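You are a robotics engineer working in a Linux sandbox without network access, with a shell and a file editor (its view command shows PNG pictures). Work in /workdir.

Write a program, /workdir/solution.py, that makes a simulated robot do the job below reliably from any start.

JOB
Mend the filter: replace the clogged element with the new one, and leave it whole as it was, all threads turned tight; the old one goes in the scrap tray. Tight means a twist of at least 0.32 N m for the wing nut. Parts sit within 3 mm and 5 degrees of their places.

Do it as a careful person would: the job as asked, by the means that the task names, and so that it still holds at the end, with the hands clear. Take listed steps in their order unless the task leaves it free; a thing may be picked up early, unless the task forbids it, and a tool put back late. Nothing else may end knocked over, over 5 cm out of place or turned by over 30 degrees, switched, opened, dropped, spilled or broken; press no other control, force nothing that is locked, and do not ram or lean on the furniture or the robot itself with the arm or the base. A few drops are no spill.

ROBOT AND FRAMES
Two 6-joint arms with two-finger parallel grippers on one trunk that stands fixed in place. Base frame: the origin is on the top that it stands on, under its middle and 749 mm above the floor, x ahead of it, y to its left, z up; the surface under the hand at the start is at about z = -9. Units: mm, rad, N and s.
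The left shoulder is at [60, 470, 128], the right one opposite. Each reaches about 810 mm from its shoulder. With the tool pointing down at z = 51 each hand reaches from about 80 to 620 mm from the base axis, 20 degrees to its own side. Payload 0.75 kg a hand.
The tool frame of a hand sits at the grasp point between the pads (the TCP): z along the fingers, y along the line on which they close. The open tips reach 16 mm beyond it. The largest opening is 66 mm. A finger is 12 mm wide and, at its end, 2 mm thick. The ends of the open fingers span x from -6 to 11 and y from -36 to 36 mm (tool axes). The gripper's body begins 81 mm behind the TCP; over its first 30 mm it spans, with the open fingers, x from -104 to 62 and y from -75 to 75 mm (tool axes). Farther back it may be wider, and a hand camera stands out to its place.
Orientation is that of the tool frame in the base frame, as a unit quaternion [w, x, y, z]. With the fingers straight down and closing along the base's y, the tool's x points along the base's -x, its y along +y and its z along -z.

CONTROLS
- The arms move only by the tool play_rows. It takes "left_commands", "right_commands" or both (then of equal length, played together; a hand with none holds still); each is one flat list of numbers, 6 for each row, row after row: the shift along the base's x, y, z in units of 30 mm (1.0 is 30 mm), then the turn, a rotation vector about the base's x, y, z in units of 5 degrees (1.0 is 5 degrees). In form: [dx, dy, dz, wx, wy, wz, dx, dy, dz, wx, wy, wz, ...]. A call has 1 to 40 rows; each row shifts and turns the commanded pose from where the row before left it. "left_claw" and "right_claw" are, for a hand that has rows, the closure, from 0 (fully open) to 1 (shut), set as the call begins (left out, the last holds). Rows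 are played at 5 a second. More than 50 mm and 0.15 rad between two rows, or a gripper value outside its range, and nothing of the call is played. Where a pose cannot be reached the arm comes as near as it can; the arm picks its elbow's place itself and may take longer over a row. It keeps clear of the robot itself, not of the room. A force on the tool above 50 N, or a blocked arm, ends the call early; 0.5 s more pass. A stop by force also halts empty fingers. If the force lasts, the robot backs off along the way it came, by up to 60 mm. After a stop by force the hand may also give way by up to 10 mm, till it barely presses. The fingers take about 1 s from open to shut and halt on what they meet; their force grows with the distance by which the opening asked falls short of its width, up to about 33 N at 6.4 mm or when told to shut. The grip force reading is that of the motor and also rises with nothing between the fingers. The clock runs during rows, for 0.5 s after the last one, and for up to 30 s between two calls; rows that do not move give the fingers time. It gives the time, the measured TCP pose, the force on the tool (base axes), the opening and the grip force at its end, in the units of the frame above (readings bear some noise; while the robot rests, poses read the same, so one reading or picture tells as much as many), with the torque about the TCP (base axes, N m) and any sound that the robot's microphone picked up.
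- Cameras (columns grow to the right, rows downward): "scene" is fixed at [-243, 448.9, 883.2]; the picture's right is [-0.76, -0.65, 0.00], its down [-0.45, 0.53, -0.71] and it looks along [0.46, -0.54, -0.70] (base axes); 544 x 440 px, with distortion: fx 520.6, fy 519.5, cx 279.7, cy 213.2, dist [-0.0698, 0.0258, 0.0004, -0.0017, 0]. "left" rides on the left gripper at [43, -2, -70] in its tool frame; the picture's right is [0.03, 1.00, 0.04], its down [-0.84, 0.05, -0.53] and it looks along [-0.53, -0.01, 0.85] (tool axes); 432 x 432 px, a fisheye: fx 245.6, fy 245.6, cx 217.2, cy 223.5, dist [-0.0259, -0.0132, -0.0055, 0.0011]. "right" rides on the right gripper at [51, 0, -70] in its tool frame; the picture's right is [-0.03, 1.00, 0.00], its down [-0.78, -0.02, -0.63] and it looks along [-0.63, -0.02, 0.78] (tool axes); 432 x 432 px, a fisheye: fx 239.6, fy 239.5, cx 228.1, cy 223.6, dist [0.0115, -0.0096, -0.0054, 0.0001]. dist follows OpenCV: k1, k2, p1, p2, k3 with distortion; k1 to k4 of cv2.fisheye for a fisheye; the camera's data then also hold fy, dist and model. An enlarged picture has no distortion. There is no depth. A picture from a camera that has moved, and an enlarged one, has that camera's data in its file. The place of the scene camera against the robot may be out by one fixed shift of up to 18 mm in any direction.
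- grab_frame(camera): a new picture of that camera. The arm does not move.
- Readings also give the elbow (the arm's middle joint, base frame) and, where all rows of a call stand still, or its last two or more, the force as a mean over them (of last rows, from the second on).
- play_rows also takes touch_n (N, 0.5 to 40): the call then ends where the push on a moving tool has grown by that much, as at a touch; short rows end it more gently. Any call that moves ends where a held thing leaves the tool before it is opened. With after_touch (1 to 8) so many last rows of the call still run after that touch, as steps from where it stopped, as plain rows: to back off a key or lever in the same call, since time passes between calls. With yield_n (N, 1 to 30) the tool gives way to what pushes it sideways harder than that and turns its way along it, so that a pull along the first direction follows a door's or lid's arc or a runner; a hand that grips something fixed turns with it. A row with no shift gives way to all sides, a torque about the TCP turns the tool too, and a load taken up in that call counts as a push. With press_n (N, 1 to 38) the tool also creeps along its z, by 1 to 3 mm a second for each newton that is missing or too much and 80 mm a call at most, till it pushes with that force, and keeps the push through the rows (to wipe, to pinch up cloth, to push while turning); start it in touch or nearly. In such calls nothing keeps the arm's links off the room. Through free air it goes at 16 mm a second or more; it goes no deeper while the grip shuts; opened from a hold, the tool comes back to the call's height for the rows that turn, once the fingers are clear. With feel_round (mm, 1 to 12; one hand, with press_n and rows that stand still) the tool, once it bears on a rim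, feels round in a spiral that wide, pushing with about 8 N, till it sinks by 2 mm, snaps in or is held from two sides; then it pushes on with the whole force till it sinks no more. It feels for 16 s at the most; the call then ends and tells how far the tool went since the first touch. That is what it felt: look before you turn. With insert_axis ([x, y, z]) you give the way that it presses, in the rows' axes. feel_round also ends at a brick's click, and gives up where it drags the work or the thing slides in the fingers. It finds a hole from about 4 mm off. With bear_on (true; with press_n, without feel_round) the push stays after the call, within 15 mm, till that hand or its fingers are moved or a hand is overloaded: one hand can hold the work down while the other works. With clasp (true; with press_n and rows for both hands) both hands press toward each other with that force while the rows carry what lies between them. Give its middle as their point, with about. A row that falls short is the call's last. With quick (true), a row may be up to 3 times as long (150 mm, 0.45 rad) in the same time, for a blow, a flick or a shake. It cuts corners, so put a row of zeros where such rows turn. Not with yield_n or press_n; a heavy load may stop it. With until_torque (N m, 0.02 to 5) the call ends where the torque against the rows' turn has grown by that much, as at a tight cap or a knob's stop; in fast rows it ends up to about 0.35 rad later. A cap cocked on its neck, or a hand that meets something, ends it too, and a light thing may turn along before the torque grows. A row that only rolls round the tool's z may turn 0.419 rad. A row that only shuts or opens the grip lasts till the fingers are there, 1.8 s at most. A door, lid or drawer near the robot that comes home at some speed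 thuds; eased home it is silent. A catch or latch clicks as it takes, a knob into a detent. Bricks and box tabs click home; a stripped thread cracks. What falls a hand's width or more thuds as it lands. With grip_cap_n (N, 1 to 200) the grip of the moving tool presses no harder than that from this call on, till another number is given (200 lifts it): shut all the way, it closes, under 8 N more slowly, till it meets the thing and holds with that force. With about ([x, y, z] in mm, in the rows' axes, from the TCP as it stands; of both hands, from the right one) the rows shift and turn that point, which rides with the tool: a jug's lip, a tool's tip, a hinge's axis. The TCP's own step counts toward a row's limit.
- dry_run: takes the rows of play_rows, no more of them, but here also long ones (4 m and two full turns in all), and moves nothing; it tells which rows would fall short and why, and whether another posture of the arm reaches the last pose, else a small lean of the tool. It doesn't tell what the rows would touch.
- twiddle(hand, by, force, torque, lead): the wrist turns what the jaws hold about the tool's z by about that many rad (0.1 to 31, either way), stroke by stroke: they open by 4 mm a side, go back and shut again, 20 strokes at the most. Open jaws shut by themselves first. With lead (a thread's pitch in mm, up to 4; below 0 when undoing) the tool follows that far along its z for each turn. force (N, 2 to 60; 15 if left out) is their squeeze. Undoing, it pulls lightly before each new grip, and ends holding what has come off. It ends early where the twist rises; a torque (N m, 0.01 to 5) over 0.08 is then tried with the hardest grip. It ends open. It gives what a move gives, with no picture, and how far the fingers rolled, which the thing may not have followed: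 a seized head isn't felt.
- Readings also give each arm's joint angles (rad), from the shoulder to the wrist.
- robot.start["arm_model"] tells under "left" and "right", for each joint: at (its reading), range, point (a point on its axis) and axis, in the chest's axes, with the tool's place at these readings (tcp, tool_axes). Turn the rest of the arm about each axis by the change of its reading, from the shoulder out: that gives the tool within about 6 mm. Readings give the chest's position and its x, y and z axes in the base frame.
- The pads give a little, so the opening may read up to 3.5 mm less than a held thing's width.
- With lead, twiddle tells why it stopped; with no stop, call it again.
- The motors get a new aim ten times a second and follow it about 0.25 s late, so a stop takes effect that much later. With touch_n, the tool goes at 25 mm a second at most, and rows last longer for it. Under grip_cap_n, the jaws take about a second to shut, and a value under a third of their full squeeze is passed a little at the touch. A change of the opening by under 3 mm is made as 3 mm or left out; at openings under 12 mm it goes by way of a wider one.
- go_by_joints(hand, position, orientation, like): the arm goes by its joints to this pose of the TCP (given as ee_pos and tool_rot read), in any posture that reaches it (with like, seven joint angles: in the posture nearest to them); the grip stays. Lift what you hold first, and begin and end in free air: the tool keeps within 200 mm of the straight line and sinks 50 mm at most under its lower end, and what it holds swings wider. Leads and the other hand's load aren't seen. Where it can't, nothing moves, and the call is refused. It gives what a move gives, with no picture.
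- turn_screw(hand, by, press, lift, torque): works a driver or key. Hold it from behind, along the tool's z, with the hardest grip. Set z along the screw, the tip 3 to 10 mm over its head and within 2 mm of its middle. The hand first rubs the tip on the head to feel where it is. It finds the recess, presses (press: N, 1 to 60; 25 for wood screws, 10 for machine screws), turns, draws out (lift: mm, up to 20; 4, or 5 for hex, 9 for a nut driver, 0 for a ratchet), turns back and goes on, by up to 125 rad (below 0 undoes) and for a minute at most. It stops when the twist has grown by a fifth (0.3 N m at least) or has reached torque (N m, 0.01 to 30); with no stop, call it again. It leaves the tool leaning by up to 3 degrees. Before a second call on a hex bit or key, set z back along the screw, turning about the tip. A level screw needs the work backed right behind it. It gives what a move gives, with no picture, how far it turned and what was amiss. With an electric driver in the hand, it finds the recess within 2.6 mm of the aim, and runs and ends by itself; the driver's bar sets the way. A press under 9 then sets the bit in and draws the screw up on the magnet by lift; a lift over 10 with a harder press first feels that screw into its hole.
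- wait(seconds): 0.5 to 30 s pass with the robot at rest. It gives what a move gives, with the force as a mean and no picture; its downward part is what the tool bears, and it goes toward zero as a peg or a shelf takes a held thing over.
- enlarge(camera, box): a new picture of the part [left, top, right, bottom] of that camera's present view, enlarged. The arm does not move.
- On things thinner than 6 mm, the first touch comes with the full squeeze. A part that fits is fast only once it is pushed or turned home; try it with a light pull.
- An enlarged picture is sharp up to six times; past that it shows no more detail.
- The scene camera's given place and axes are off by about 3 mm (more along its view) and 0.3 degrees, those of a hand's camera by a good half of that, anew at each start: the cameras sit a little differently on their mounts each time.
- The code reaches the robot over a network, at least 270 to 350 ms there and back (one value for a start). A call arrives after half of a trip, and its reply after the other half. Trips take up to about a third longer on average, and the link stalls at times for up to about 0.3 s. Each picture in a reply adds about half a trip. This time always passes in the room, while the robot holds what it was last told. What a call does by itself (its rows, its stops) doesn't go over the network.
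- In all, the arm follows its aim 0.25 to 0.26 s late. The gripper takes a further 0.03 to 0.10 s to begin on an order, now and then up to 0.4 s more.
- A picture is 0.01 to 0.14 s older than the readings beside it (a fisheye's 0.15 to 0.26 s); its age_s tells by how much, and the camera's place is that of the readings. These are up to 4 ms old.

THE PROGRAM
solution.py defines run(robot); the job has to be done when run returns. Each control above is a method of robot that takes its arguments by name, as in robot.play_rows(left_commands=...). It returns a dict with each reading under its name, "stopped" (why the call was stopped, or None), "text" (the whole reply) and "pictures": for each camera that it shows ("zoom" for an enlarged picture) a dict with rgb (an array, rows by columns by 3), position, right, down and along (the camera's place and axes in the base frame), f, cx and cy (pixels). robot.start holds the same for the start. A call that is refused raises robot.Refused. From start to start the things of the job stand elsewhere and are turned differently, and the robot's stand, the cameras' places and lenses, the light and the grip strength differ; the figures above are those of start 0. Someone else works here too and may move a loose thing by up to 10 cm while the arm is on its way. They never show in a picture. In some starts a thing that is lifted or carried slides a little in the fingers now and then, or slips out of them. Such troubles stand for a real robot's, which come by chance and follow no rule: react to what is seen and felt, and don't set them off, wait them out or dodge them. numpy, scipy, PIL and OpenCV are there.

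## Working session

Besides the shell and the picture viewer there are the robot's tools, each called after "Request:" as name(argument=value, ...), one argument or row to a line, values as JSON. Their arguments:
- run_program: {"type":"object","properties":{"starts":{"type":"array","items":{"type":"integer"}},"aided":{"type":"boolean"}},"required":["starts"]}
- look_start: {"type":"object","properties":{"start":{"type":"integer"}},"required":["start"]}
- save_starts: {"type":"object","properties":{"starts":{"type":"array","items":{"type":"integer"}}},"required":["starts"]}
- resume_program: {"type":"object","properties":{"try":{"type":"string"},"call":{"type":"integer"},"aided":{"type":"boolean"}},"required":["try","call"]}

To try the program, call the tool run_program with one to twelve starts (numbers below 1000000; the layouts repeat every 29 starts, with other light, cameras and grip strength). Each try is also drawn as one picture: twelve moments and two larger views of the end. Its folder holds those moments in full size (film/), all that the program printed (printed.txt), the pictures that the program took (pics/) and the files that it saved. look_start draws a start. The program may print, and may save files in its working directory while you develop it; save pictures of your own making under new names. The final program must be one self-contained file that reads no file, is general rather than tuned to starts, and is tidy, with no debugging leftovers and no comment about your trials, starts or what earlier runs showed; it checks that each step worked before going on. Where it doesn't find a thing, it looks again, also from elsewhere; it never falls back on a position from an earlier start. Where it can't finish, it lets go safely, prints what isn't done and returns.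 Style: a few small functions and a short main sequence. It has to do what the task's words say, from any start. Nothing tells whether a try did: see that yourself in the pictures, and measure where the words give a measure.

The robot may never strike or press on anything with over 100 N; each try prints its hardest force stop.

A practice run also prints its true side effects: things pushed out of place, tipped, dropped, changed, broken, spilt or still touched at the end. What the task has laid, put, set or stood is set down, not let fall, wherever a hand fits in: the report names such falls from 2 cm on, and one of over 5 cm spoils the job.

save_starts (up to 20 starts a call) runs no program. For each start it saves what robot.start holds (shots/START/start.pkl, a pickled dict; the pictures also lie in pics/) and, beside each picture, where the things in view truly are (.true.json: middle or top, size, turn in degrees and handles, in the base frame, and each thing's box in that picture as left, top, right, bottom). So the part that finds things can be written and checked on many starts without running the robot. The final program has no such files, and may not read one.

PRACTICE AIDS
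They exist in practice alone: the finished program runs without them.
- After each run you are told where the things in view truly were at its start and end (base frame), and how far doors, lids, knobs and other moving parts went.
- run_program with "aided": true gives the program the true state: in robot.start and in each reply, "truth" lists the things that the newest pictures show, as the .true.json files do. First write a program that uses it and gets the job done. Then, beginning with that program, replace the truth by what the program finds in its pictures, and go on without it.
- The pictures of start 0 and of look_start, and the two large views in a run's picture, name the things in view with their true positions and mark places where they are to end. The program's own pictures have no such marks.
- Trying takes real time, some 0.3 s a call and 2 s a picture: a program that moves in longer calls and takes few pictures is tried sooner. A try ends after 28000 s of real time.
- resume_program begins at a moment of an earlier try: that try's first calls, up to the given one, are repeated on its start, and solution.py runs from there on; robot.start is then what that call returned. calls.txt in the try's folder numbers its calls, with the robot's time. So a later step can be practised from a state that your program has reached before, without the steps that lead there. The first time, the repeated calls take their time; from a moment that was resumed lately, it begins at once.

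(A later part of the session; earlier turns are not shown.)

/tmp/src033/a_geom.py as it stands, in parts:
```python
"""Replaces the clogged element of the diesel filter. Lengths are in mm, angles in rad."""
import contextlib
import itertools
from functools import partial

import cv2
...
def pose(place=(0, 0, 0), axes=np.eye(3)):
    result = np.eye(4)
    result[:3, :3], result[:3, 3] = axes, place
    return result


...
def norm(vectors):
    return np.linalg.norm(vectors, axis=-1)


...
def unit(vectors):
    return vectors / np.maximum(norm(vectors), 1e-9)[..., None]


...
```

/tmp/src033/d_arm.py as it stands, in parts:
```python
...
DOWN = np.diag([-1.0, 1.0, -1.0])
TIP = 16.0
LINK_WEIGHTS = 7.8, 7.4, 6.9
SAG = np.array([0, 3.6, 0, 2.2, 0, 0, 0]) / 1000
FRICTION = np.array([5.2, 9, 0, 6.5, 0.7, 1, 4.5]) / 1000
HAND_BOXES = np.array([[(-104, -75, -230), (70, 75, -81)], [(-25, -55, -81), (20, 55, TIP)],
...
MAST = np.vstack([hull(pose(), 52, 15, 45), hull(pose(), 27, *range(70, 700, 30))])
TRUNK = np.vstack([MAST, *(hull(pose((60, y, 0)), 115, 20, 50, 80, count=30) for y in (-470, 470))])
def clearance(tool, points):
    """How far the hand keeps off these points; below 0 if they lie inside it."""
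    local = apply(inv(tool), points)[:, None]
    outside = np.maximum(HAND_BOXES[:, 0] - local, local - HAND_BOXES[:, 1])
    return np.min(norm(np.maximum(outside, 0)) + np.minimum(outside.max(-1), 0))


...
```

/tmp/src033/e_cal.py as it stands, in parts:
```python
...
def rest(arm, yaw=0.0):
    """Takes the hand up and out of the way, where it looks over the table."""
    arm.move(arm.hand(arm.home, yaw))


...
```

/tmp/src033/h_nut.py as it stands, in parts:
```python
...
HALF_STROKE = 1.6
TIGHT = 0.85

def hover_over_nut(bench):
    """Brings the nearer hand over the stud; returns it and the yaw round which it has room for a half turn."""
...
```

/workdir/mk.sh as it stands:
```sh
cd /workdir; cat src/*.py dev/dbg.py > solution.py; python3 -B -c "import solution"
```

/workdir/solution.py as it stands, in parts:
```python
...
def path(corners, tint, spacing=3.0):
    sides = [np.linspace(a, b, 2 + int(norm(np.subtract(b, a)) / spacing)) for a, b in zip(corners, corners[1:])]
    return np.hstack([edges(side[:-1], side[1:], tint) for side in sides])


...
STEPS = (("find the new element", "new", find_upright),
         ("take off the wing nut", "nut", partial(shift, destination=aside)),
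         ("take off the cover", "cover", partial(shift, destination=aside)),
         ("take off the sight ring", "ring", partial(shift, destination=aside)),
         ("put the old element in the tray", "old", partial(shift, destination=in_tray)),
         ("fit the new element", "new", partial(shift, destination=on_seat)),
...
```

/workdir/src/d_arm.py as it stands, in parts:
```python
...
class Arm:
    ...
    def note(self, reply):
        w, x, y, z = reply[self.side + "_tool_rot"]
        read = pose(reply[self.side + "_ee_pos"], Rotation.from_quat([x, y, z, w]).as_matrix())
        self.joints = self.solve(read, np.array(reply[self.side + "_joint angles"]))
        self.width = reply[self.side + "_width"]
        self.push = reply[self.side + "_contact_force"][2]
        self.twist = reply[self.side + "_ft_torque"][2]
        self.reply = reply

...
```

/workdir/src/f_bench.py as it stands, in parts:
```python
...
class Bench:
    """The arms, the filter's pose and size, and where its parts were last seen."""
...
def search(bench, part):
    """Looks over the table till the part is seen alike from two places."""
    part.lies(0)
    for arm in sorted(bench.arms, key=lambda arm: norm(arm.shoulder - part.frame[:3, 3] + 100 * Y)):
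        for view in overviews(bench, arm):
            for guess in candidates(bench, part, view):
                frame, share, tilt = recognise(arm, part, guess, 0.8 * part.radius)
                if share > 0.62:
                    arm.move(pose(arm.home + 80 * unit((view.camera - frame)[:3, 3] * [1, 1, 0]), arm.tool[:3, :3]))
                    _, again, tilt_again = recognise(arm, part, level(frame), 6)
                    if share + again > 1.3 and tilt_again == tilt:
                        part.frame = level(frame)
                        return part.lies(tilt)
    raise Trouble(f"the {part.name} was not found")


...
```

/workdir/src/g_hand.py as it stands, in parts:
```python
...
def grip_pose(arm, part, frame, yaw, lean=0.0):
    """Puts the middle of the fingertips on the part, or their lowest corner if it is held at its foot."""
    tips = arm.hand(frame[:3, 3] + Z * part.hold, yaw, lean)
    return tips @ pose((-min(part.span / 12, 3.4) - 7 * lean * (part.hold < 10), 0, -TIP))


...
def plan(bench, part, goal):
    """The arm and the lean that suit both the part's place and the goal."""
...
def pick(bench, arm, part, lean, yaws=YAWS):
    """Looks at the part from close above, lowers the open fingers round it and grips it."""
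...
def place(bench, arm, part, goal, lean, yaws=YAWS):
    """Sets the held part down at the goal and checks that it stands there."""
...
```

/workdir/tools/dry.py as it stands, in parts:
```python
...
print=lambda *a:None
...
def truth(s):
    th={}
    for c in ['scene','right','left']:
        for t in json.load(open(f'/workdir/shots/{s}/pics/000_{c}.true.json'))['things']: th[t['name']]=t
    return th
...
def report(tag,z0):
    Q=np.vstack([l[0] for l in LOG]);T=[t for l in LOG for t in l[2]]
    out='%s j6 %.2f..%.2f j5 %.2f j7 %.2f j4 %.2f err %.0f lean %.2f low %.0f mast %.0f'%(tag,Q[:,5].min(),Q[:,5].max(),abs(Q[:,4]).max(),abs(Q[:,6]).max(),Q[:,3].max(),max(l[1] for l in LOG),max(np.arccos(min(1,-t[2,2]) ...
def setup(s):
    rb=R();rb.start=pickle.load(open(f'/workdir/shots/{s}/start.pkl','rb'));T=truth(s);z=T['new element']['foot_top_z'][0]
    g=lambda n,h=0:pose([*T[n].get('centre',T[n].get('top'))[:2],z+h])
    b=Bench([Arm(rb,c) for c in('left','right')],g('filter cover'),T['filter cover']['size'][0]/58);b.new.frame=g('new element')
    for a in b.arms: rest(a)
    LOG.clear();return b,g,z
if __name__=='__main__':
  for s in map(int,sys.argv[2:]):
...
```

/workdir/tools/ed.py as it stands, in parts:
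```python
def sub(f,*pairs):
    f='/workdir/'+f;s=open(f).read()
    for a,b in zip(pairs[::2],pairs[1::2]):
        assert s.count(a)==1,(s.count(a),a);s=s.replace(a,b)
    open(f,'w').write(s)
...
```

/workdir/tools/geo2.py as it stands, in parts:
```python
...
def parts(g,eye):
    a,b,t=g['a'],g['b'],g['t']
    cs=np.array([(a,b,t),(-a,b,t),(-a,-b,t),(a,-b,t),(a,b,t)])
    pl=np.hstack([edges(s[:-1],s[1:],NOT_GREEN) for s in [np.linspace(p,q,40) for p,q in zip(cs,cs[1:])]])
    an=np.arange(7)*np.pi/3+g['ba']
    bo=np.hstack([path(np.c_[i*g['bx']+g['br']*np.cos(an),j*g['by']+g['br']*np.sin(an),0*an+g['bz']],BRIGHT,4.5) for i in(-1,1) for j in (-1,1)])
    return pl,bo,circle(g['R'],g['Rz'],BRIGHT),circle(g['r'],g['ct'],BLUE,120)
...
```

Request:
run_program(
  starts=[54,55,56,61,68,65,53,2,57,58,66,70],
)

```text
start 54: the program ran to its end; ended at 1508 s after 783 calls; force stops 0; side effects: none; picture: runs/033_start54/film.png
truly, at the start (base frame, mm): new element middle [168.0, -352.0, 26.0], turned -116.0 degrees; sight ring middle [225.0, -166.0, 110.0], turned -97.0 degrees; filter cover middle [225.0, -166.0, 131.0], turned -97.0 degrees; wing nut middle [225.0, -166.0, 152.0], turned -97.0 degrees; clogged element middle [225.0, -166.0, 64.0], turned -97.0 degrees; scrap tray top [145.0, 119.0, -2.0], turned -94.0 degrees; leaflet middle [449.0, -177.0, 138.0], turned -107.0 degrees
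truly, at the end (base frame, mm): new element middle [225.0, -165.0, 64.0], turned -103.0 degrees; sight ring middle [224.0, -167.0, 110.0], turned -85.0 degrees; filter cover middle [225.0, -165.0, 131.0], turned -96.0 degrees; wing nut middle [225.0, -166.0, 152.0], turned 149.0 degrees; clogged element middle [143.0, 129.0, 29.0], turned -65.0 degrees; scrap tray top [145.0, 119.0, -2.0], turned -94.0 degrees; leaflet middle [449.0, -177.0, 138.0], turned -107.0 degrees; scrap tray middle [145.0, 119.0, 11.0], turned -94.0 degrees
Done

start 55: the program ran to its end; ended at 1658 s after 880 calls; force stops 0; side effects: none; picture: runs/033_start55/film.png
truly, at the start (base frame, mm): new element middle [223.0, -323.0, 24.0], turned -64.0 degrees; sight ring middle [175.0, -5.0, 101.0], turned -83.0 degrees; filter cover middle [175.0, -5.0, 120.0], turned -83.0 degrees; wing nut middle [175.0, -5.0, 140.0], turned -83.0 degrees; clogged element middle [175.0, -5.0, 60.0], turned -83.0 degrees; scrap tray top [189.0, 279.0, 0.0], turned -47.0 degrees; leaflet middle [416.0, -91.0, 137.0], turned -69.0 degrees; scrap tray middle [189.0, 279.0, 14.0], turned -47.0 degrees
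truly, at the end (base frame, mm): new element middle [174.0, -5.0, 60.0], turned -31.0 degrees; sight ring middle [174.0, -5.0, 101.0], turned -83.0 degrees; filter cover middle [174.0, -5.0, 120.0], turned -83.0 degrees; wing nut middle [175.0, -5.0, 139.0], turned -55.0 degrees; clogged element middle [186.0, 281.0, 28.0], turned -63.0 degrees; scrap tray top [189.0, 279.0, 0.0], turned -47.0 degrees; scrap tray middle [189.0, 279.0, 14.0], turned -47.0 degrees; leaflet middle [416.0, -91.0, 137.0], turned -69.0 degrees; diesel filter box middle [462.0, 543.0, 31.0], turned -60.0 degrees
Done

start 56: the program ran to its end; ended at 1650 s after 812 calls; force stops 0; side effects: none; picture: runs/033_start56/film.png
truly, at the start (base frame, mm): new element middle [270.0, -130.0, 29.0], turned 159.0 degrees; sight ring middle [278.0, 27.0, 108.0], turned -87.0 degrees; filter cover middle [278.0, 27.0, 129.0], turned -87.0 degrees; wing nut middle [278.0, 27.0, 150.0], turned -2.0 degrees; clogged element middle [278.0, 27.0, 66.0], turned -87.0 degrees; scrap tray top [317.0, 260.0, 3.0], turned -71.0 degrees; scrap tray middle [317.0, 260.0, 16.0], turned -71.0 degrees; leaflet middle [558.0, 182.0, 124.0], turned -96.0 degrees
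truly, at the end (base frame, mm): new element middle [278.0, 28.0, 66.0], turned 168.0 degrees; sight ring middle [277.0, 27.0, 108.0], turned -109.0 degrees; filter cover middle [277.0, 27.0, 129.0], turned -91.0 degrees; wing nut middle [278.0, 27.0, 148.0], turned -117.0 degrees; clogged element middle [316.0, 261.0, 33.0], turned -62.0 degrees; scrap tray top [317.0, 260.0, 3.0], turned -71.0 degrees; scrap tray middle [317.0, 260.0, 16.0], turned -71.0 degrees; leaflet middle [558.0, 182.0, 124.0], turned -96.0 degrees
Mishap: the sight ring is not where it was expected
Done

start 61: the program ran to its end; ended at 1439 s after 744 calls; force stops 0; side effects: none; picture: runs/033_start61/film.png
truly, at the start (base frame, mm): new element middle [210.0, -313.0, 23.0], turned 144.0 degrees; sight ring middle [210.0, -156.0, 103.0], turned -92.0 degrees; filter cover middle [210.0, -156.0, 123.0], turned -92.0 degrees; wing nut middle [210.0, -156.0, 144.0], turned -154.0 degrees; clogged element middle [210.0, -156.0, 60.0], turned -92.0 degrees; scrap tray top [80.0, 187.0, -2.0], turned -110.0 degrees; diesel filter box middle [556.0, 482.0, 30.0], turned -108.0 degrees; diesel filter box middle [575.0, 381.0, 30.0], turned -149.0 degrees; leaflet middle [463.0, -226.0, 126.0], turned -91.0 degrees
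truly, at the end (base frame, mm): new element middle [211.0, -155.0, 60.0], turned 162.0 degrees; sight ring middle [211.0, -155.0, 103.0], turned -93.0 degrees; filter cover middle [211.0, -156.0, 123.0], turned -91.0 degrees; wing nut middle [210.0, -156.0, 143.0], turned -177.0 degrees; clogged element middle [72.0, 176.0, 27.0], turned -80.0 degrees; scrap tray top [80.0, 182.0, -2.0], turned -110.0 degrees; leaflet middle [463.0, -226.0, 126.0], turned -91.0 degrees; scrap tray middle [80.0, 182.0, 11.0], turned -110.0 degrees; diesel filter box middle [575.0, 381.0, 30.0], turned -149.0 degrees; diesel filter box middle [556.0, 482.0, 30.0], turned -108.0 degrees
Done

start 68: the program ran to its end; ended at 1402 s after 739 calls; force stops 0; side effects: none; picture: runs/033_start68/film.png
truly, at the start (base frame, mm): new element middle [137.0, -177.0, 22.0], turned 133.0 degrees; sight ring middle [257.0, -151.0, 97.0], turned -94.0 degrees; filter cover middle [257.0, -151.0, 116.0], turned -94.0 degrees; wing nut middle [257.0, -151.0, 134.0], turned -94.0 degrees; clogged element middle [257.0, -151.0, 57.0], turned -94.0 degrees; scrap tray top [296.0, 211.0, -2.0], turned -150.0 degrees; leaflet middle [457.0, -180.0, 119.0], turned -88.0 degrees; diesel filter box middle [634.0, 360.0, 28.0], turned -98.0 degrees; diesel filter box middle [671.0, 492.0, 28.0], turned -76.0 degrees; scrap tray middle [296.0, 211.0, 11.0], turned -150.0 degrees
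truly, at the end (base frame, mm): new element middle [258.0, -151.0, 57.0], turned 116.0 degrees; sight ring middle [258.0, -150.0, 97.0], turned -98.0 degrees; filter cover middle [258.0, -151.0, 116.0], turned -102.0 degrees; wing nut middle [257.0, -151.0, 134.0], turned -134.0 degrees; clogged element middle [294.0, 210.0, 26.0], turned -48.0 degrees; scrap tray top [297.0, 210.0, -2.0], turned -150.0 degrees; scrap tray middle [297.0, 210.0, 11.0], turned -150.0 degrees; leaflet middle [457.0, -180.0, 119.0], turned -88.0 degrees
Mishap: stopped in row 10 (right hand): the held thing left the tool; the commanded pose is now the measured one
Done

start 65: the program ran to its end; ended at 1538 s after 793 calls; force stops 0; side effects: none; picture: runs/033_start65/film.png
truly, at the start (base frame, mm): new element middle [152.0, -165.0, 25.0], turned -155.0 degrees; sight ring middle [126.0, -19.0, 103.0], turned -92.0 degrees; filter cover middle [126.0, -19.0, 123.0], turned -92.0 degrees; wing nut middle [126.0, -19.0, 144.0], turned 69.0 degrees; clogged element middle [126.0, -19.0, 61.0], turned -92.0 degrees; scrap tray top [6.0, 170.0, 0.0], turned -121.0 degrees; leaflet middle [414.0, -88.0, 125.0], turned -91.0 degrees; scrap tray middle [6.0, 170.0, 14.0], turned -121.0 degrees
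truly, at the end (base frame, mm): new element middle [125.0, -20.0, 61.0], turned -157.0 degrees; sight ring middle [125.0, -20.0, 103.0], turned -91.0 degrees; filter cover middle [125.0, -19.0, 123.0], turned -92.0 degrees; wing nut middle [126.0, -19.0, 142.0], turned -81.0 degrees; clogged element middle [8.0, 175.0, 29.0], turned -98.0 degrees; scrap tray top [6.0, 170.0, 0.0], turned -121.0 degrees; leaflet middle [414.0, -88.0, 125.0], turned -91.0 degrees; diesel filter box middle [489.0, 483.0, 31.0], turned -84.0 degrees; scrap tray middle [6.0, 170.0, 14.0], turned -121.0 degrees; test oil bottle middle [503.0, -633.0, 101.0], turned -73.0 degrees
Done

start 53: the program ran to its end; ended at 1473 s after 755 calls; force stops 0; side effects: none; picture: runs/033_start53/film.png
truly, at the start (base frame, mm): new element middle [138.0, -176.0, 22.0], turned 126.0 degrees; sight ring middle [265.0, 16.0, 103.0], turned -88.0 degrees; filter cover middle [265.0, 16.0, 124.0], turned -88.0 degrees; wing nut middle [265.0, 16.0, 144.0], turned -88.0 degrees; clogged element middle [265.0, 16.0, 59.0], turned -88.0 degrees; scrap tray top [390.0, 350.0, -4.0], turned -68.0 degrees; leaflet middle [465.0, -8.0, 116.0], turned -84.0 degrees; scrap tray middle [390.0, 350.0, 9.0], turned -68.0 degrees
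truly, at the end (base frame, mm): new element middle [266.0, 17.0, 59.0], turned 112.0 degrees; sight ring middle [266.0, 16.0, 103.0], turned -115.0 degrees; filter cover middle [266.0, 16.0, 124.0], turned -96.0 degrees; wing nut middle [265.0, 16.0, 144.0], turned -167.0 degrees; clogged element middle [384.0, 349.0, 26.0], turned -43.0 degrees; scrap tray top [390.0, 350.0, -4.0], turned -68.0 degrees; scrap tray middle [390.0, 350.0, 9.0], turned -68.0 degrees
Done

start 2: the program ran to its end; ended at 1588 s after 812 calls; force stops 0; side effects: none; picture: runs/033_start2/film.png
truly, at the start (base frame, mm): new element middle [353.0, -245.0, 26.0], turned -103.0 degrees; sight ring middle [302.0, -66.0, 107.0], turned -89.0 degrees; filter cover middle [302.0, -66.0, 128.0], turned -89.0 degrees; wing nut middle [302.0, -66.0, 150.0], turned -176.0 degrees; clogged element middle [302.0, -66.0, 63.0], turned -89.0 degrees; scrap tray top [356.0, 195.0, -1.0], turned -75.0 degrees; scrap tray middle [356.0, 195.0, 12.0], turned -75.0 degrees; leaflet middle [610.0, -15.0, 123.0], turned -94.0 degrees
truly, at the end (base frame, mm): new element middle [303.0, -66.0, 63.0], turned -86.0 degrees; sight ring middle [303.0, -66.0, 107.0], turned -89.0 degrees; filter cover middle [303.0, -65.0, 128.0], turned -90.0 degrees; wing nut middle [302.0, -66.0, 148.0], turned 77.0 degrees; clogged element middle [358.0, 196.0, 29.0], turned -65.0 degrees; scrap tray top [356.0, 195.0, -1.0], turned -75.0 degrees; scrap tray middle [356.0, 195.0, 12.0], turned -75.0 degrees
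Done

start 57: the program ran to its end; ended at 1757 s after 886 calls; force stops 0; side effects: none; picture: runs/033_start57/film.png
truly, at the start (base frame, mm): new element middle [233.0, -32.0, 21.0], turned 75.0 degrees; sight ring middle [317.0, 29.0, 94.0], turned -89.0 degrees; filter cover middle [317.0, 29.0, 113.0], turned -89.0 degrees; wing nut middle [317.0, 29.0, 131.0], turned -89.0 degrees; clogged element middle [317.0, 29.0, 54.0], turned -89.0 degrees; scrap tray top [164.0, 268.0, -3.0], turned -119.0 degrees; leaflet middle [519.0, -3.0, 136.0], turned -97.0 degrees; scrap tray middle [164.0, 268.0, 10.0], turned -119.0 degrees
truly, at the end (base frame, mm): new element middle [318.0, 30.0, 54.0], turned 81.0 degrees; sight ring middle [318.0, 29.0, 94.0], turned -82.0 degrees; filter cover middle [317.0, 30.0, 113.0], turned -92.0 degrees; wing nut middle [317.0, 29.0, 131.0], turned -170.0 degrees; clogged element middle [166.0, 269.0, 24.0], turned -92.0 degrees; scrap tray top [164.0, 268.0, -3.0], turned -119.0 degrees; scrap tray middle [164.0, 268.0, 10.0], turned -119.0 degrees
Mishap: stopped in row 12 (left hand): the held thing left the tool; the commanded pose is now the measured one
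Done

start 58: the program ran to its end; ended at 1375 s after 731 calls; force stops 0; side effects: none; picture: runs/033_start58/film.png
truly, at the start (base frame, mm): new element middle [213.0, -194.0, 21.0], turned -161.0 degrees; sight ring middle [310.0, -165.0, 104.0], turned -86.0 degrees; filter cover middle [310.0, -165.0, 125.0], turned -86.0 degrees; wing nut middle [310.0, -165.0, 148.0], turned 155.0 degrees; clogged element middle [310.0, -165.0, 59.0], turned -86.0 degrees; scrap tray top [182.0, 94.0, -5.0], turned -56.0 degrees; diesel filter box middle [606.0, 526.0, 26.0], turned -118.0 degrees; diesel filter box middle [623.0, 416.0, 26.0], turned -98.0 degrees; leaflet middle [513.0, 5.0, 125.0], turned -84.0 degrees
truly, at the end (base frame, mm): new element middle [310.0, -164.0, 59.0], turned -148.0 degrees; sight ring middle [310.0, -164.0, 104.0], turned -102.0 degrees; filter cover middle [309.0, -165.0, 125.0], turned 145.0 degrees; wing nut middle [310.0, -165.0, 145.0], turned 165.0 degrees; clogged element middle [186.0, 99.0, 25.0], turned -59.0 degrees; scrap tray top [182.0, 94.0, -5.0], turned -56.0 degrees; scrap tray middle [182.0, 94.0, 8.0], turned -56.0 degrees
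Mishap: the sight ring is not where it was expected
Done

start 66: the program ran to its end; ended at 1556 s after 840 calls; force stops 0; side effects: none; picture: runs/033_start66/film.png
truly, at the start (base frame, mm): new element middle [79.0, -125.0, 24.0], turned -12.0 degrees; sight ring middle [264.0, -121.0, 100.0], turned -85.0 degrees; filter cover middle [264.0, -121.0, 120.0], turned -85.0 degrees; wing nut middle [264.0, -121.0, 140.0], turned 101.0 degrees; clogged element middle [264.0, -121.0, 59.0], turned -85.0 degrees; scrap tray top [183.0, 126.0, 0.0], turned -87.0 degrees; leaflet middle [525.0, -47.0, 120.0], turned -97.0 degrees; diesel filter box middle [534.0, 558.0, 28.0], turned -44.0 degrees; diesel filter box middle [600.0, 466.0, 28.0], turned -80.0 degrees
truly, at the end (base frame, mm): new element middle [264.0, -122.0, 59.0], turned -5.0 degrees; sight ring middle [263.0, -121.0, 100.0], turned -86.0 degrees; filter cover middle [264.0, -122.0, 120.0], turned -4.0 degrees; wing nut middle [264.0, -121.0, 138.0], turned -177.0 degrees; clogged element middle [184.0, 131.0, 28.0], turned -67.0 degrees; scrap tray top [184.0, 128.0, 0.0], turned -87.0 degrees; scrap tray middle [184.0, 128.0, 14.0], turned -87.0 degrees
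Mishap: the cover is not where it was expected
Done

start 70: the program ran to its end; ended at 1339 s after 735 calls; force stops 0; side effects: none; picture: runs/033_start70/film.png
truly, at the start (base frame, mm): new element middle [311.0, -330.0, 25.0], turned -67.0 degrees; sight ring middle [277.0, -138.0, 108.0], turned -89.0 degrees; filter cover middle [277.0, -138.0, 129.0], turned -89.0 degrees; wing nut middle [277.0, -138.0, 153.0], turned 149.0 degrees; clogged element middle [277.0, -138.0, 63.0], turned -89.0 degrees; scrap tray top [283.0, 131.0, -2.0], turned -98.0 degrees; leaflet middle [501.0, -46.0, 125.0], turned -95.0 degrees; diesel filter box middle [622.0, 398.0, 31.0], turned -60.0 degrees
truly, at the end (base frame, mm): new element middle [276.0, -136.0, 63.0], turned -40.0 degrees; sight ring middle [277.0, -136.0, 108.0], turned -89.0 degrees; filter cover middle [277.0, -136.0, 129.0], turned -89.0 degrees; wing nut middle [277.0, -138.0, 150.0], turned 48.0 degrees; clogged element middle [283.0, 138.0, 29.0], turned -87.0 degrees; scrap tray middle [283.0, 131.0, 11.0], turned -98.0 degrees
Done
```

```bash
cd /workdir; for s in 56 58 66 68 57; do echo == $s; grep -B2 -A12 "^Mishap" runs/033_start$s/log.txt | grep -v "ways\|TEXT" | awk '!(/see/ && /hand.* 3[234][0-9]\.[0-9 ]\]/ && / 0\.[0-5][0-9] d/)' | head -7| cut -c1-140; done; for d in runs/033_*; do echo $d $(grep "  on t" $d/log.txt | tail -1 | sed 's/.*Fz/Fz/') $(grep -c "  off t" $d/log.txt) $(grep -c "  on t" $d/log.txt) $(grep -c "  slip t" $d/log.txt) $(grep -c REFUSED $d/log.txt) $(grep "^cal" $d/log.txt | sed 's/.*\]//') $(grep room $d/log.txt | cut -c6-8); done
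```

```text
== 56
    see41 sight ring 0.82 d [-0.3 -0.1 -0.2] seat [ 17.4 448.6 -96.4] tilt [-0.   0.2] hand [ 4.7  0.2 91.3]
    see42 sight ring 0.02 d [ 1.8 -4.1  3.3] seat [ 19.2 444.5 -93.2] tilt [ 0. -0.] hand [ 0.9 -4.9 46.9]
Mishap: the sight ring is not where it was expected
    see43 sight ring 0.30 d [ 1.1  1.1 -3.3] seat [ 1.1  1.1 -3.3] tilt [ 0.8 -1.3] hand [  1.    1.9 119.8]
    see44 sight ring 0.98 d [-1.9  0.8 -2.1] seat [-34.8 369.9 -97.7] tilt [-1.5 -1.1] hand [ 27.4  32.9 328.4]
    see45 sight ring 0.83 d [-0.9  0.   1.1] seat [-35.7 369.9 -96.5] tilt [0.2 0.1] hand [ -4.8 107.4 328.5]
plan sight ring left lean 0.00 cost 0.52 [243.1 395.8   0.1] [277.9  25.9  97.8]
== 58
plan sight ring right lean 0.00 cost 0.00 [ 340.7 -474.8  -11.8] [ 305.2 -165.4   87. ]
    see30 sight ring 0.00 d [0. 0. 0.] seat [  35.5 -309.4  -98.8] tilt [0. 0.] hand [ 3.2 -1.1 90.8]
Mishap: the sight ring is not where it was expected
    see31 sight ring 0.19 d [2.2 1.7 2.7] seat [2.2 1.7 2.7] tilt [1.4 0.6] hand [ -3.6  -0.4 114.5]
    see32 sight ring 0.74 d [ 4.8  5.6 -2.8] seat [ 104.6 -238.9 -102.9] tilt [ 0.4 -0. ] hand [-108.9 -126.5  345.1]
== 66
    see38 cover 0.97 d [-0.2 -0.1  0.8] seat [  65.2 -300.8 -117.9] tilt [0.1 0.2] hand [ 4.   0.4 86.4]
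    see39 cover 0.00 d [-2.  3.  3.] seat [  63.2 -297.7 -114.9] tilt [ 0. -0.] hand [ 4.6  3.3 34.4]
Mishap: the cover is not where it was expected
    see40 cover 0.28 d [ 3.5  3.6 -0.8] seat [ 3.5  3.6 -0.8] tilt [-0.2  0.4] hand [-3.7 -1.8 87.7]
    see41 cover 0.95 d [ 1.7 -0.8 -0.5] seat [  41.6 -256.  -118. ] tilt [-0.   0.1] hand [-39.1 -45.4 329.8]
    see42 cover 0.97 d [-0.4 -1.1 -0.1] seat [  41.2 -257.1 -118.1] tilt [0.1 0.3] hand [-109.3  -81.5  333.1]
plan cover right lean 0.00 cost 0.64 [ 306.7 -370.8   -1.3] [ 265.1 -114.7  116.7]
== 68
  shut t808 [-0.7 -0.3  0. ] q7 -0.01 lag 0.002 Fz 8.3 T 0.05 w 53.6
Mishap: stopped in row 10 (right hand): the held thing left the tool; the commanded pose is now the measured one
    see40 cover 0.24 d [3.1 3.7 2.1] seat [3.1 3.7 2.1] tilt [-0.4 -0.3] hand [-5.3 -0.7 83.5]
    see41 cover 0.83 d [ 1.3  1.5 -0.3] seat [-258.   -17.3 -115.2] tilt [-0.   0.1] hand [114.3 285.7 336.3]
    see42 cover 0.95 d [-0.7  0.1  0.1] seat [-258.6  -17.1 -115.1] tilt [0.2 0.2] hand [128.4 365.  337. ]
plan cover right lean 0.00 cost 0.00 [   1.3 -168.5   -6.7] [ 259.3 -151.3  108.5]
    see43 cover 0.91 d [-0.3 -0.2  1.5] seat [-258.3  -17.5 -113.7] tilt [ 0.  -0.2] hand [ 6.2 -0.3 87.7]
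== 57
  shut t507 [-0.8  0.9 -0.5] q7 -0.03 lag -0.004 Fz -0.3 T 0.03 w 52.9
Mishap: stopped in row 12 (left hand): the held thing left the tool; the commanded pose is now the measured one
    see29 cover 0.17 d [-1.9 -1.3 11.7] seat [-1.9 -1.3 11.7] tilt [0.1 0.1] hand [-0.8 -3.  76.5]
runs/033_start2 Fz 1.8 T 0.99 w 19.8 13 15 4 0 61.17 1.09 6 6 120 120 120
runs/033_start53 Fz 5.9 T 0.89 w 16.9 11 11 4 0 60.28 1.21 6 6 120 120 110
runs/033_start54 Fz 9.9 T 0.87 w 18.5 11 12 4 0 62.71 0.81 6 6 120 106 105
runs/033_start55 Fz 3.5 T 0.88 w 15.7 14 16 4 0 56.83 0.90 6 6 120 120 120
runs/033_start56 Fz 2.7 T 0.86 w 17.3 11 15 4 0 58.95 1.03 6 6 120 120 120
runs/033_start57 Fz 3.4 T 0.91 w 15.5 14 14 4 0 54.72 0.87 6 6 120 113 113
runs/033_start58 Fz 7.7 T 0.94 w 19.0 8 12 4 0 61.78 1.15 6 6 120 120 120
runs/033_start61 Fz 11.9 T 0.92 w 17.8 10 13 4 0 59.26 1.09 6 6 109 109 95.
runs/033_start65 Fz 6.5 T 0.93 w 17.1 13 16 4 0 58.25 1.11 6 6 120 116 120
runs/033_start66 Fz 11.2 T 0.88 w 17.0 11 15 4 0 56.81 0.97 6 6 120 120 120
runs/033_start68 Fz 6.8 T 0.91 w 17.8 11 11 4 0 55.51 0.69 6 6 120 109 106
runs/033_start70 Fz 1.7 T 0.88 w 18.9 7 11 4 0 61.96 0.88 6 6 120 120 120
```

```bash
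cd /workdir/tools && cat > mc.py <<'E'
src=open('/workdir/tools/dry.py').read().split("if __name__")[0];exec(src)
rs=np.random.RandomState(int(sys.argv[1]));L=[]
for s in range(29):
    T=truth(s);g=lambda n:np.array(T[n].get('centre',T[n].get('top'))[:2]);L.append([g('filter cover'),g('scrap tray'),g('new element')])
L=np.array(L)
if sys.argv[1]=='0':
    for k in(1,2): builtins.print((L[:,k]-L[:,0]).min(0),(L[:,k]-L[:,0]).max(0),L[:,k].min(0),L[:,k].max(0))
b,g,z=setup(0);arms=b.arms;n=0
while n<110:
    f=L[rs.randint(29),0]+rs.uniform(-25,25,2);t,e=(f+(L[i,k]-L[i,0])+rs.uniform(-20,20,2) for k in(1,2) for i in[rs.randint(29)])
    if rs.rand()<.4: e=e+unit(rs.randn(2))*rs.uniform(50,100)
    if norm(f)<120 or norm(t)<160 or norm(e)<100 or min(t[0],e[0])<-20 or norm(e-f)<85 or np.abs(np.abs(t)-(60,470)).max()<190 or np.abs(np.abs(e)-(50,470)).max()<115 or t[1]>380: continue
    n+=1;b=Bench(arms,pose([*f,z]),rs.uniform(.93,1.09));b.new.frame=pose([*e,z])
    for a in arms: a.part=None;a.joints=np.array(a.robot.start[a.side+'_joint angles']);rest(a)
    LOG.clear();out=[]
    try: a,m=hover_over_nut(b);c=min(clearance(grip_pose(a,b.nut,b.nut.seat,m+y),MAST) for y in np.linspace(-1.9,1.9,15));c<0 and out.append('nutmast %.0f'%c)
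    except Trouble as tr: out.append(str(tr))
    for p in b.parts[:3]: p.frame=pose((900,0,0))
    for p,goal in((b.old,pose([*t,z+4])),(b.new,b.new.seat)):
        try:
            a,l=plan(b,p,goal);pick(b,a,p,l);place(b,a,p,goal,l);Q=np.vstack([l[0] for l in LOG]);m=min(clearance(t,TRUNK) for l in LOG for t in l[2]);er=max(l[1] for l in LOG);r=report(p.name[:3]+a.side[0],z)
            if Q[:,5].min()<.25 or m<0 or er>3 or l>.75: out.append(r)
        except Trouble as tr: out.append(str(tr));a.part=None
    if out: builtins.print(f.round(),t.round(),e.round(),*out)
E
python3 mc.py 0 > /tmp/mc0 & python3 mc.py 1 > /tmp/mc1; wait; cat /tmp/mc0 /tmp/mc1 | cut -c1-170
```

```text
[-153.  157.] [125. 363.] [ 6. 94.] [390. 350.]
[-185. -318.] [88. -4.] [  40. -352.] [421. -32.]
[136. -39.] [ 13. 232.] [ 262. -226.] nutmast -3
[ 294. -172.] [319. 156.] [ 276. -446.] oldr j6 0.36..1.92 j5 1.40 j7 1.86 j4 2.45 err 0 lean 0.80 low 41 mast 140
```

```bash
cd /workdir && cat > /tmp/p.py <<'E'
import sys,re;sys.path.insert(0,'/workdir/tools')
from ed import *
sub('src/a_geom.py','''"""Replaces the clogged element of the diesel filter. Lengths are in mm, angles in rad."""''','''"""Replaces the clogged element of the diesel filter.

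Things are found by fitting their outlines to the pictures of the hand cameras, and both arms are first
calibrated on the filter itself. The main sequence is STEPS, at the end. Lengths are in mm, angles in rad.
"""''')
sub('src/f_bench.py','''    for arm in sorted(bench.arms, key=lambda arm: norm(arm.shoulder - part.frame[:3, 3] + 100 * Y)):''','''    first = "left" if part.frame[1, 3] > 100 else "right"
    for arm in sorted(bench.arms, key=lambda arm: arm.side != first):''')
sub('src/h_nut.py','TIGHT = 0.85','TIGHT = 0.85  # N m as the motors read it: the 0.32 asked for, plus a margin for the friction of the joints')
sub('src/d_arm.py','TIP = 16.0\nLINK_WEIGHTS = 7.8, 7.4, 6.9\nSAG = np.array([0, 3.6, 0, 2.2, 0, 0, 0]) / 1000\nFRICTION = np.array([5.2, 9, 0, 6.5, 0.7, 1, 4.5]) / 1000','''TIP = 16.0
LINK_WEIGHTS = 7.8, 7.4, 6.9  # N: upper arm, forearm and hand
SAG = np.array([0, 3.6, 0, 2.2, 0, 0, 0]) / 1000  # how far each joint gives under 1 N m
FRICTION = np.array([5.2, 9, 0, 6.5, 0.7, 1, 4.5]) / 1000  # how far each joint trails its aim''')
E
python3 /tmp/p.py; cat > fin.sh <<'E'
cd /workdir; cat src/*.py | grep -v '# DEBUG$' | python3 -c "
import sys,re;open('solution.py','w').write(re.sub(r'\n{4,}','\n\n\n',sys.stdin.read()))"; python3 -B -c "import solution"
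E
sh fin.sh; wc -l solution.py; awk 'length>120' solution.py; python3 - <<'E'
import ast,re,builtins,symtable
s=open('/workdir/solution.py').read();t=ast.parse(s)
names=[n.name for n in ast.walk(t) if isinstance(n,(ast.FunctionDef,ast.ClassDef))]+[n.id for a in t.body if isinstance(a,ast.Assign) for n in ast.walk(a.targets[0]) if isinstance(n,ast.Name)]+[(a.asname or a.name) for n in t.body if isinstance(n,(ast.Import,ast.ImportFrom)) for a in n.names]
used={n.id for n in ast.walk(t) if isinstance(n,ast.Name) and isinstance(n.ctx,ast.Load)}|{n.attr for n in ast.walk(t) if isinstance(n,ast.Attribute) and isinstance(n.ctx,ast.Load)}
print('unused',[n for n in names if n not in used],[n.attr for n in ast.walk(t) if isinstance(n,ast.Attribute) and isinstance(n.ctx,ast.Store) and n.attr not in used])
def walk(st):
    for y in st.get_symbols():
        if y.is_global() and y.is_referenced() and y.get_name() not in names and not hasattr(builtins,y.get_name()): print('undefined',y.get_name())
    for c in st.get_children(): walk(c)
walk(symtable.symtable(s,'s','exec'))
for f in ast.walk(t):
    if isinstance(f,ast.FunctionDef):
        st={n.id for n in ast.walk(f) if isinstance(n,ast.Name) and isinstance(n.ctx,ast.Store)}|{a.arg for a in f.args.args};ld={n.id for n in ast.walk(f) if isinstance(n,ast.Name) and isinstance(n.ctx,ast.Load)}
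        if st-ld-{'_'}: print(f.name,st-ld)
E
grep -n "print(\|#" solution.py | cut -c1-140
```

```text
1260 solution.py
unused ['run', '__init__', '__init__', '__init__', '__init__'] ['ring', 'old', 'new']
on_seat {'bench'}
24:# ---------------------------------------------------------------- poses
93:# ---------------------------------------------------------------- pictures
203:# ---------------------------------------------------------------- outlines
204:# An outline maps the place of the eye to edge points, their tangents (the thing lies on their left)
205:# and tints: the mix of red, green and blue in which the thing exceeds what lies beside it.
376:# ---------------------------------------------------------------- arms
380:LINK_WEIGHTS = 7.8, 7.4, 6.9  # N: upper arm, forearm and hand
381:SAG = np.array([0, 3.6, 0, 2.2, 0, 0, 0]) / 1000  # how far each joint gives under 1 N m
382:FRICTION = np.array([5.2, 9, 0, 6.5, 0.7, 1, 4.5]) / 1000  # how far each joint trails its aim
584:# ---------------------------------------------------------------- finding the filter, calibrating on it
697:# ---------------------------------------------------------------- the things on the bench
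701:# The ways in which each part can rest, by its tilt in degrees: its outline, radius and height, the height
702:# at which the fingertips hold it, its width between them, and whether it is round from above.
812:            marks.append(share - 0.25 * part.rocks)  # seen aslant, an upright nut has a toppled one's silhouette
879:# ---------------------------------------------------------------- picking and placing
1048:# ---------------------------------------------------------------- the wing nut
1051:TIGHT = 0.85  # N m as the motors read it: the 0.32 asked for, plus a margin for the friction of the joints
1133:# ---------------------------------------------------------------- the job
1134:# A destination gives the pose to which a part still has to go, or None once it is there.
1232:            print(f"Mishap: {trouble}")
1259:        print(f"Stopped: {trouble}")
1260:    print("Not done: " + "; ".join(step[0] for step in to_do) if to_do else "Done")
```

```bash
cd /workdir && wc -l solution.py && ls runs | tail -20
```

```text
1260 solution.py
030_start27
030_start3
031_start26
031_start27
031_start3
032_start10
032_start26
032_start7
033_start2
033_start53
033_start54
033_start55
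033_start56
033_start57
033_start58
033_start61
033_start65
033_start66
033_start68
033_start70
```

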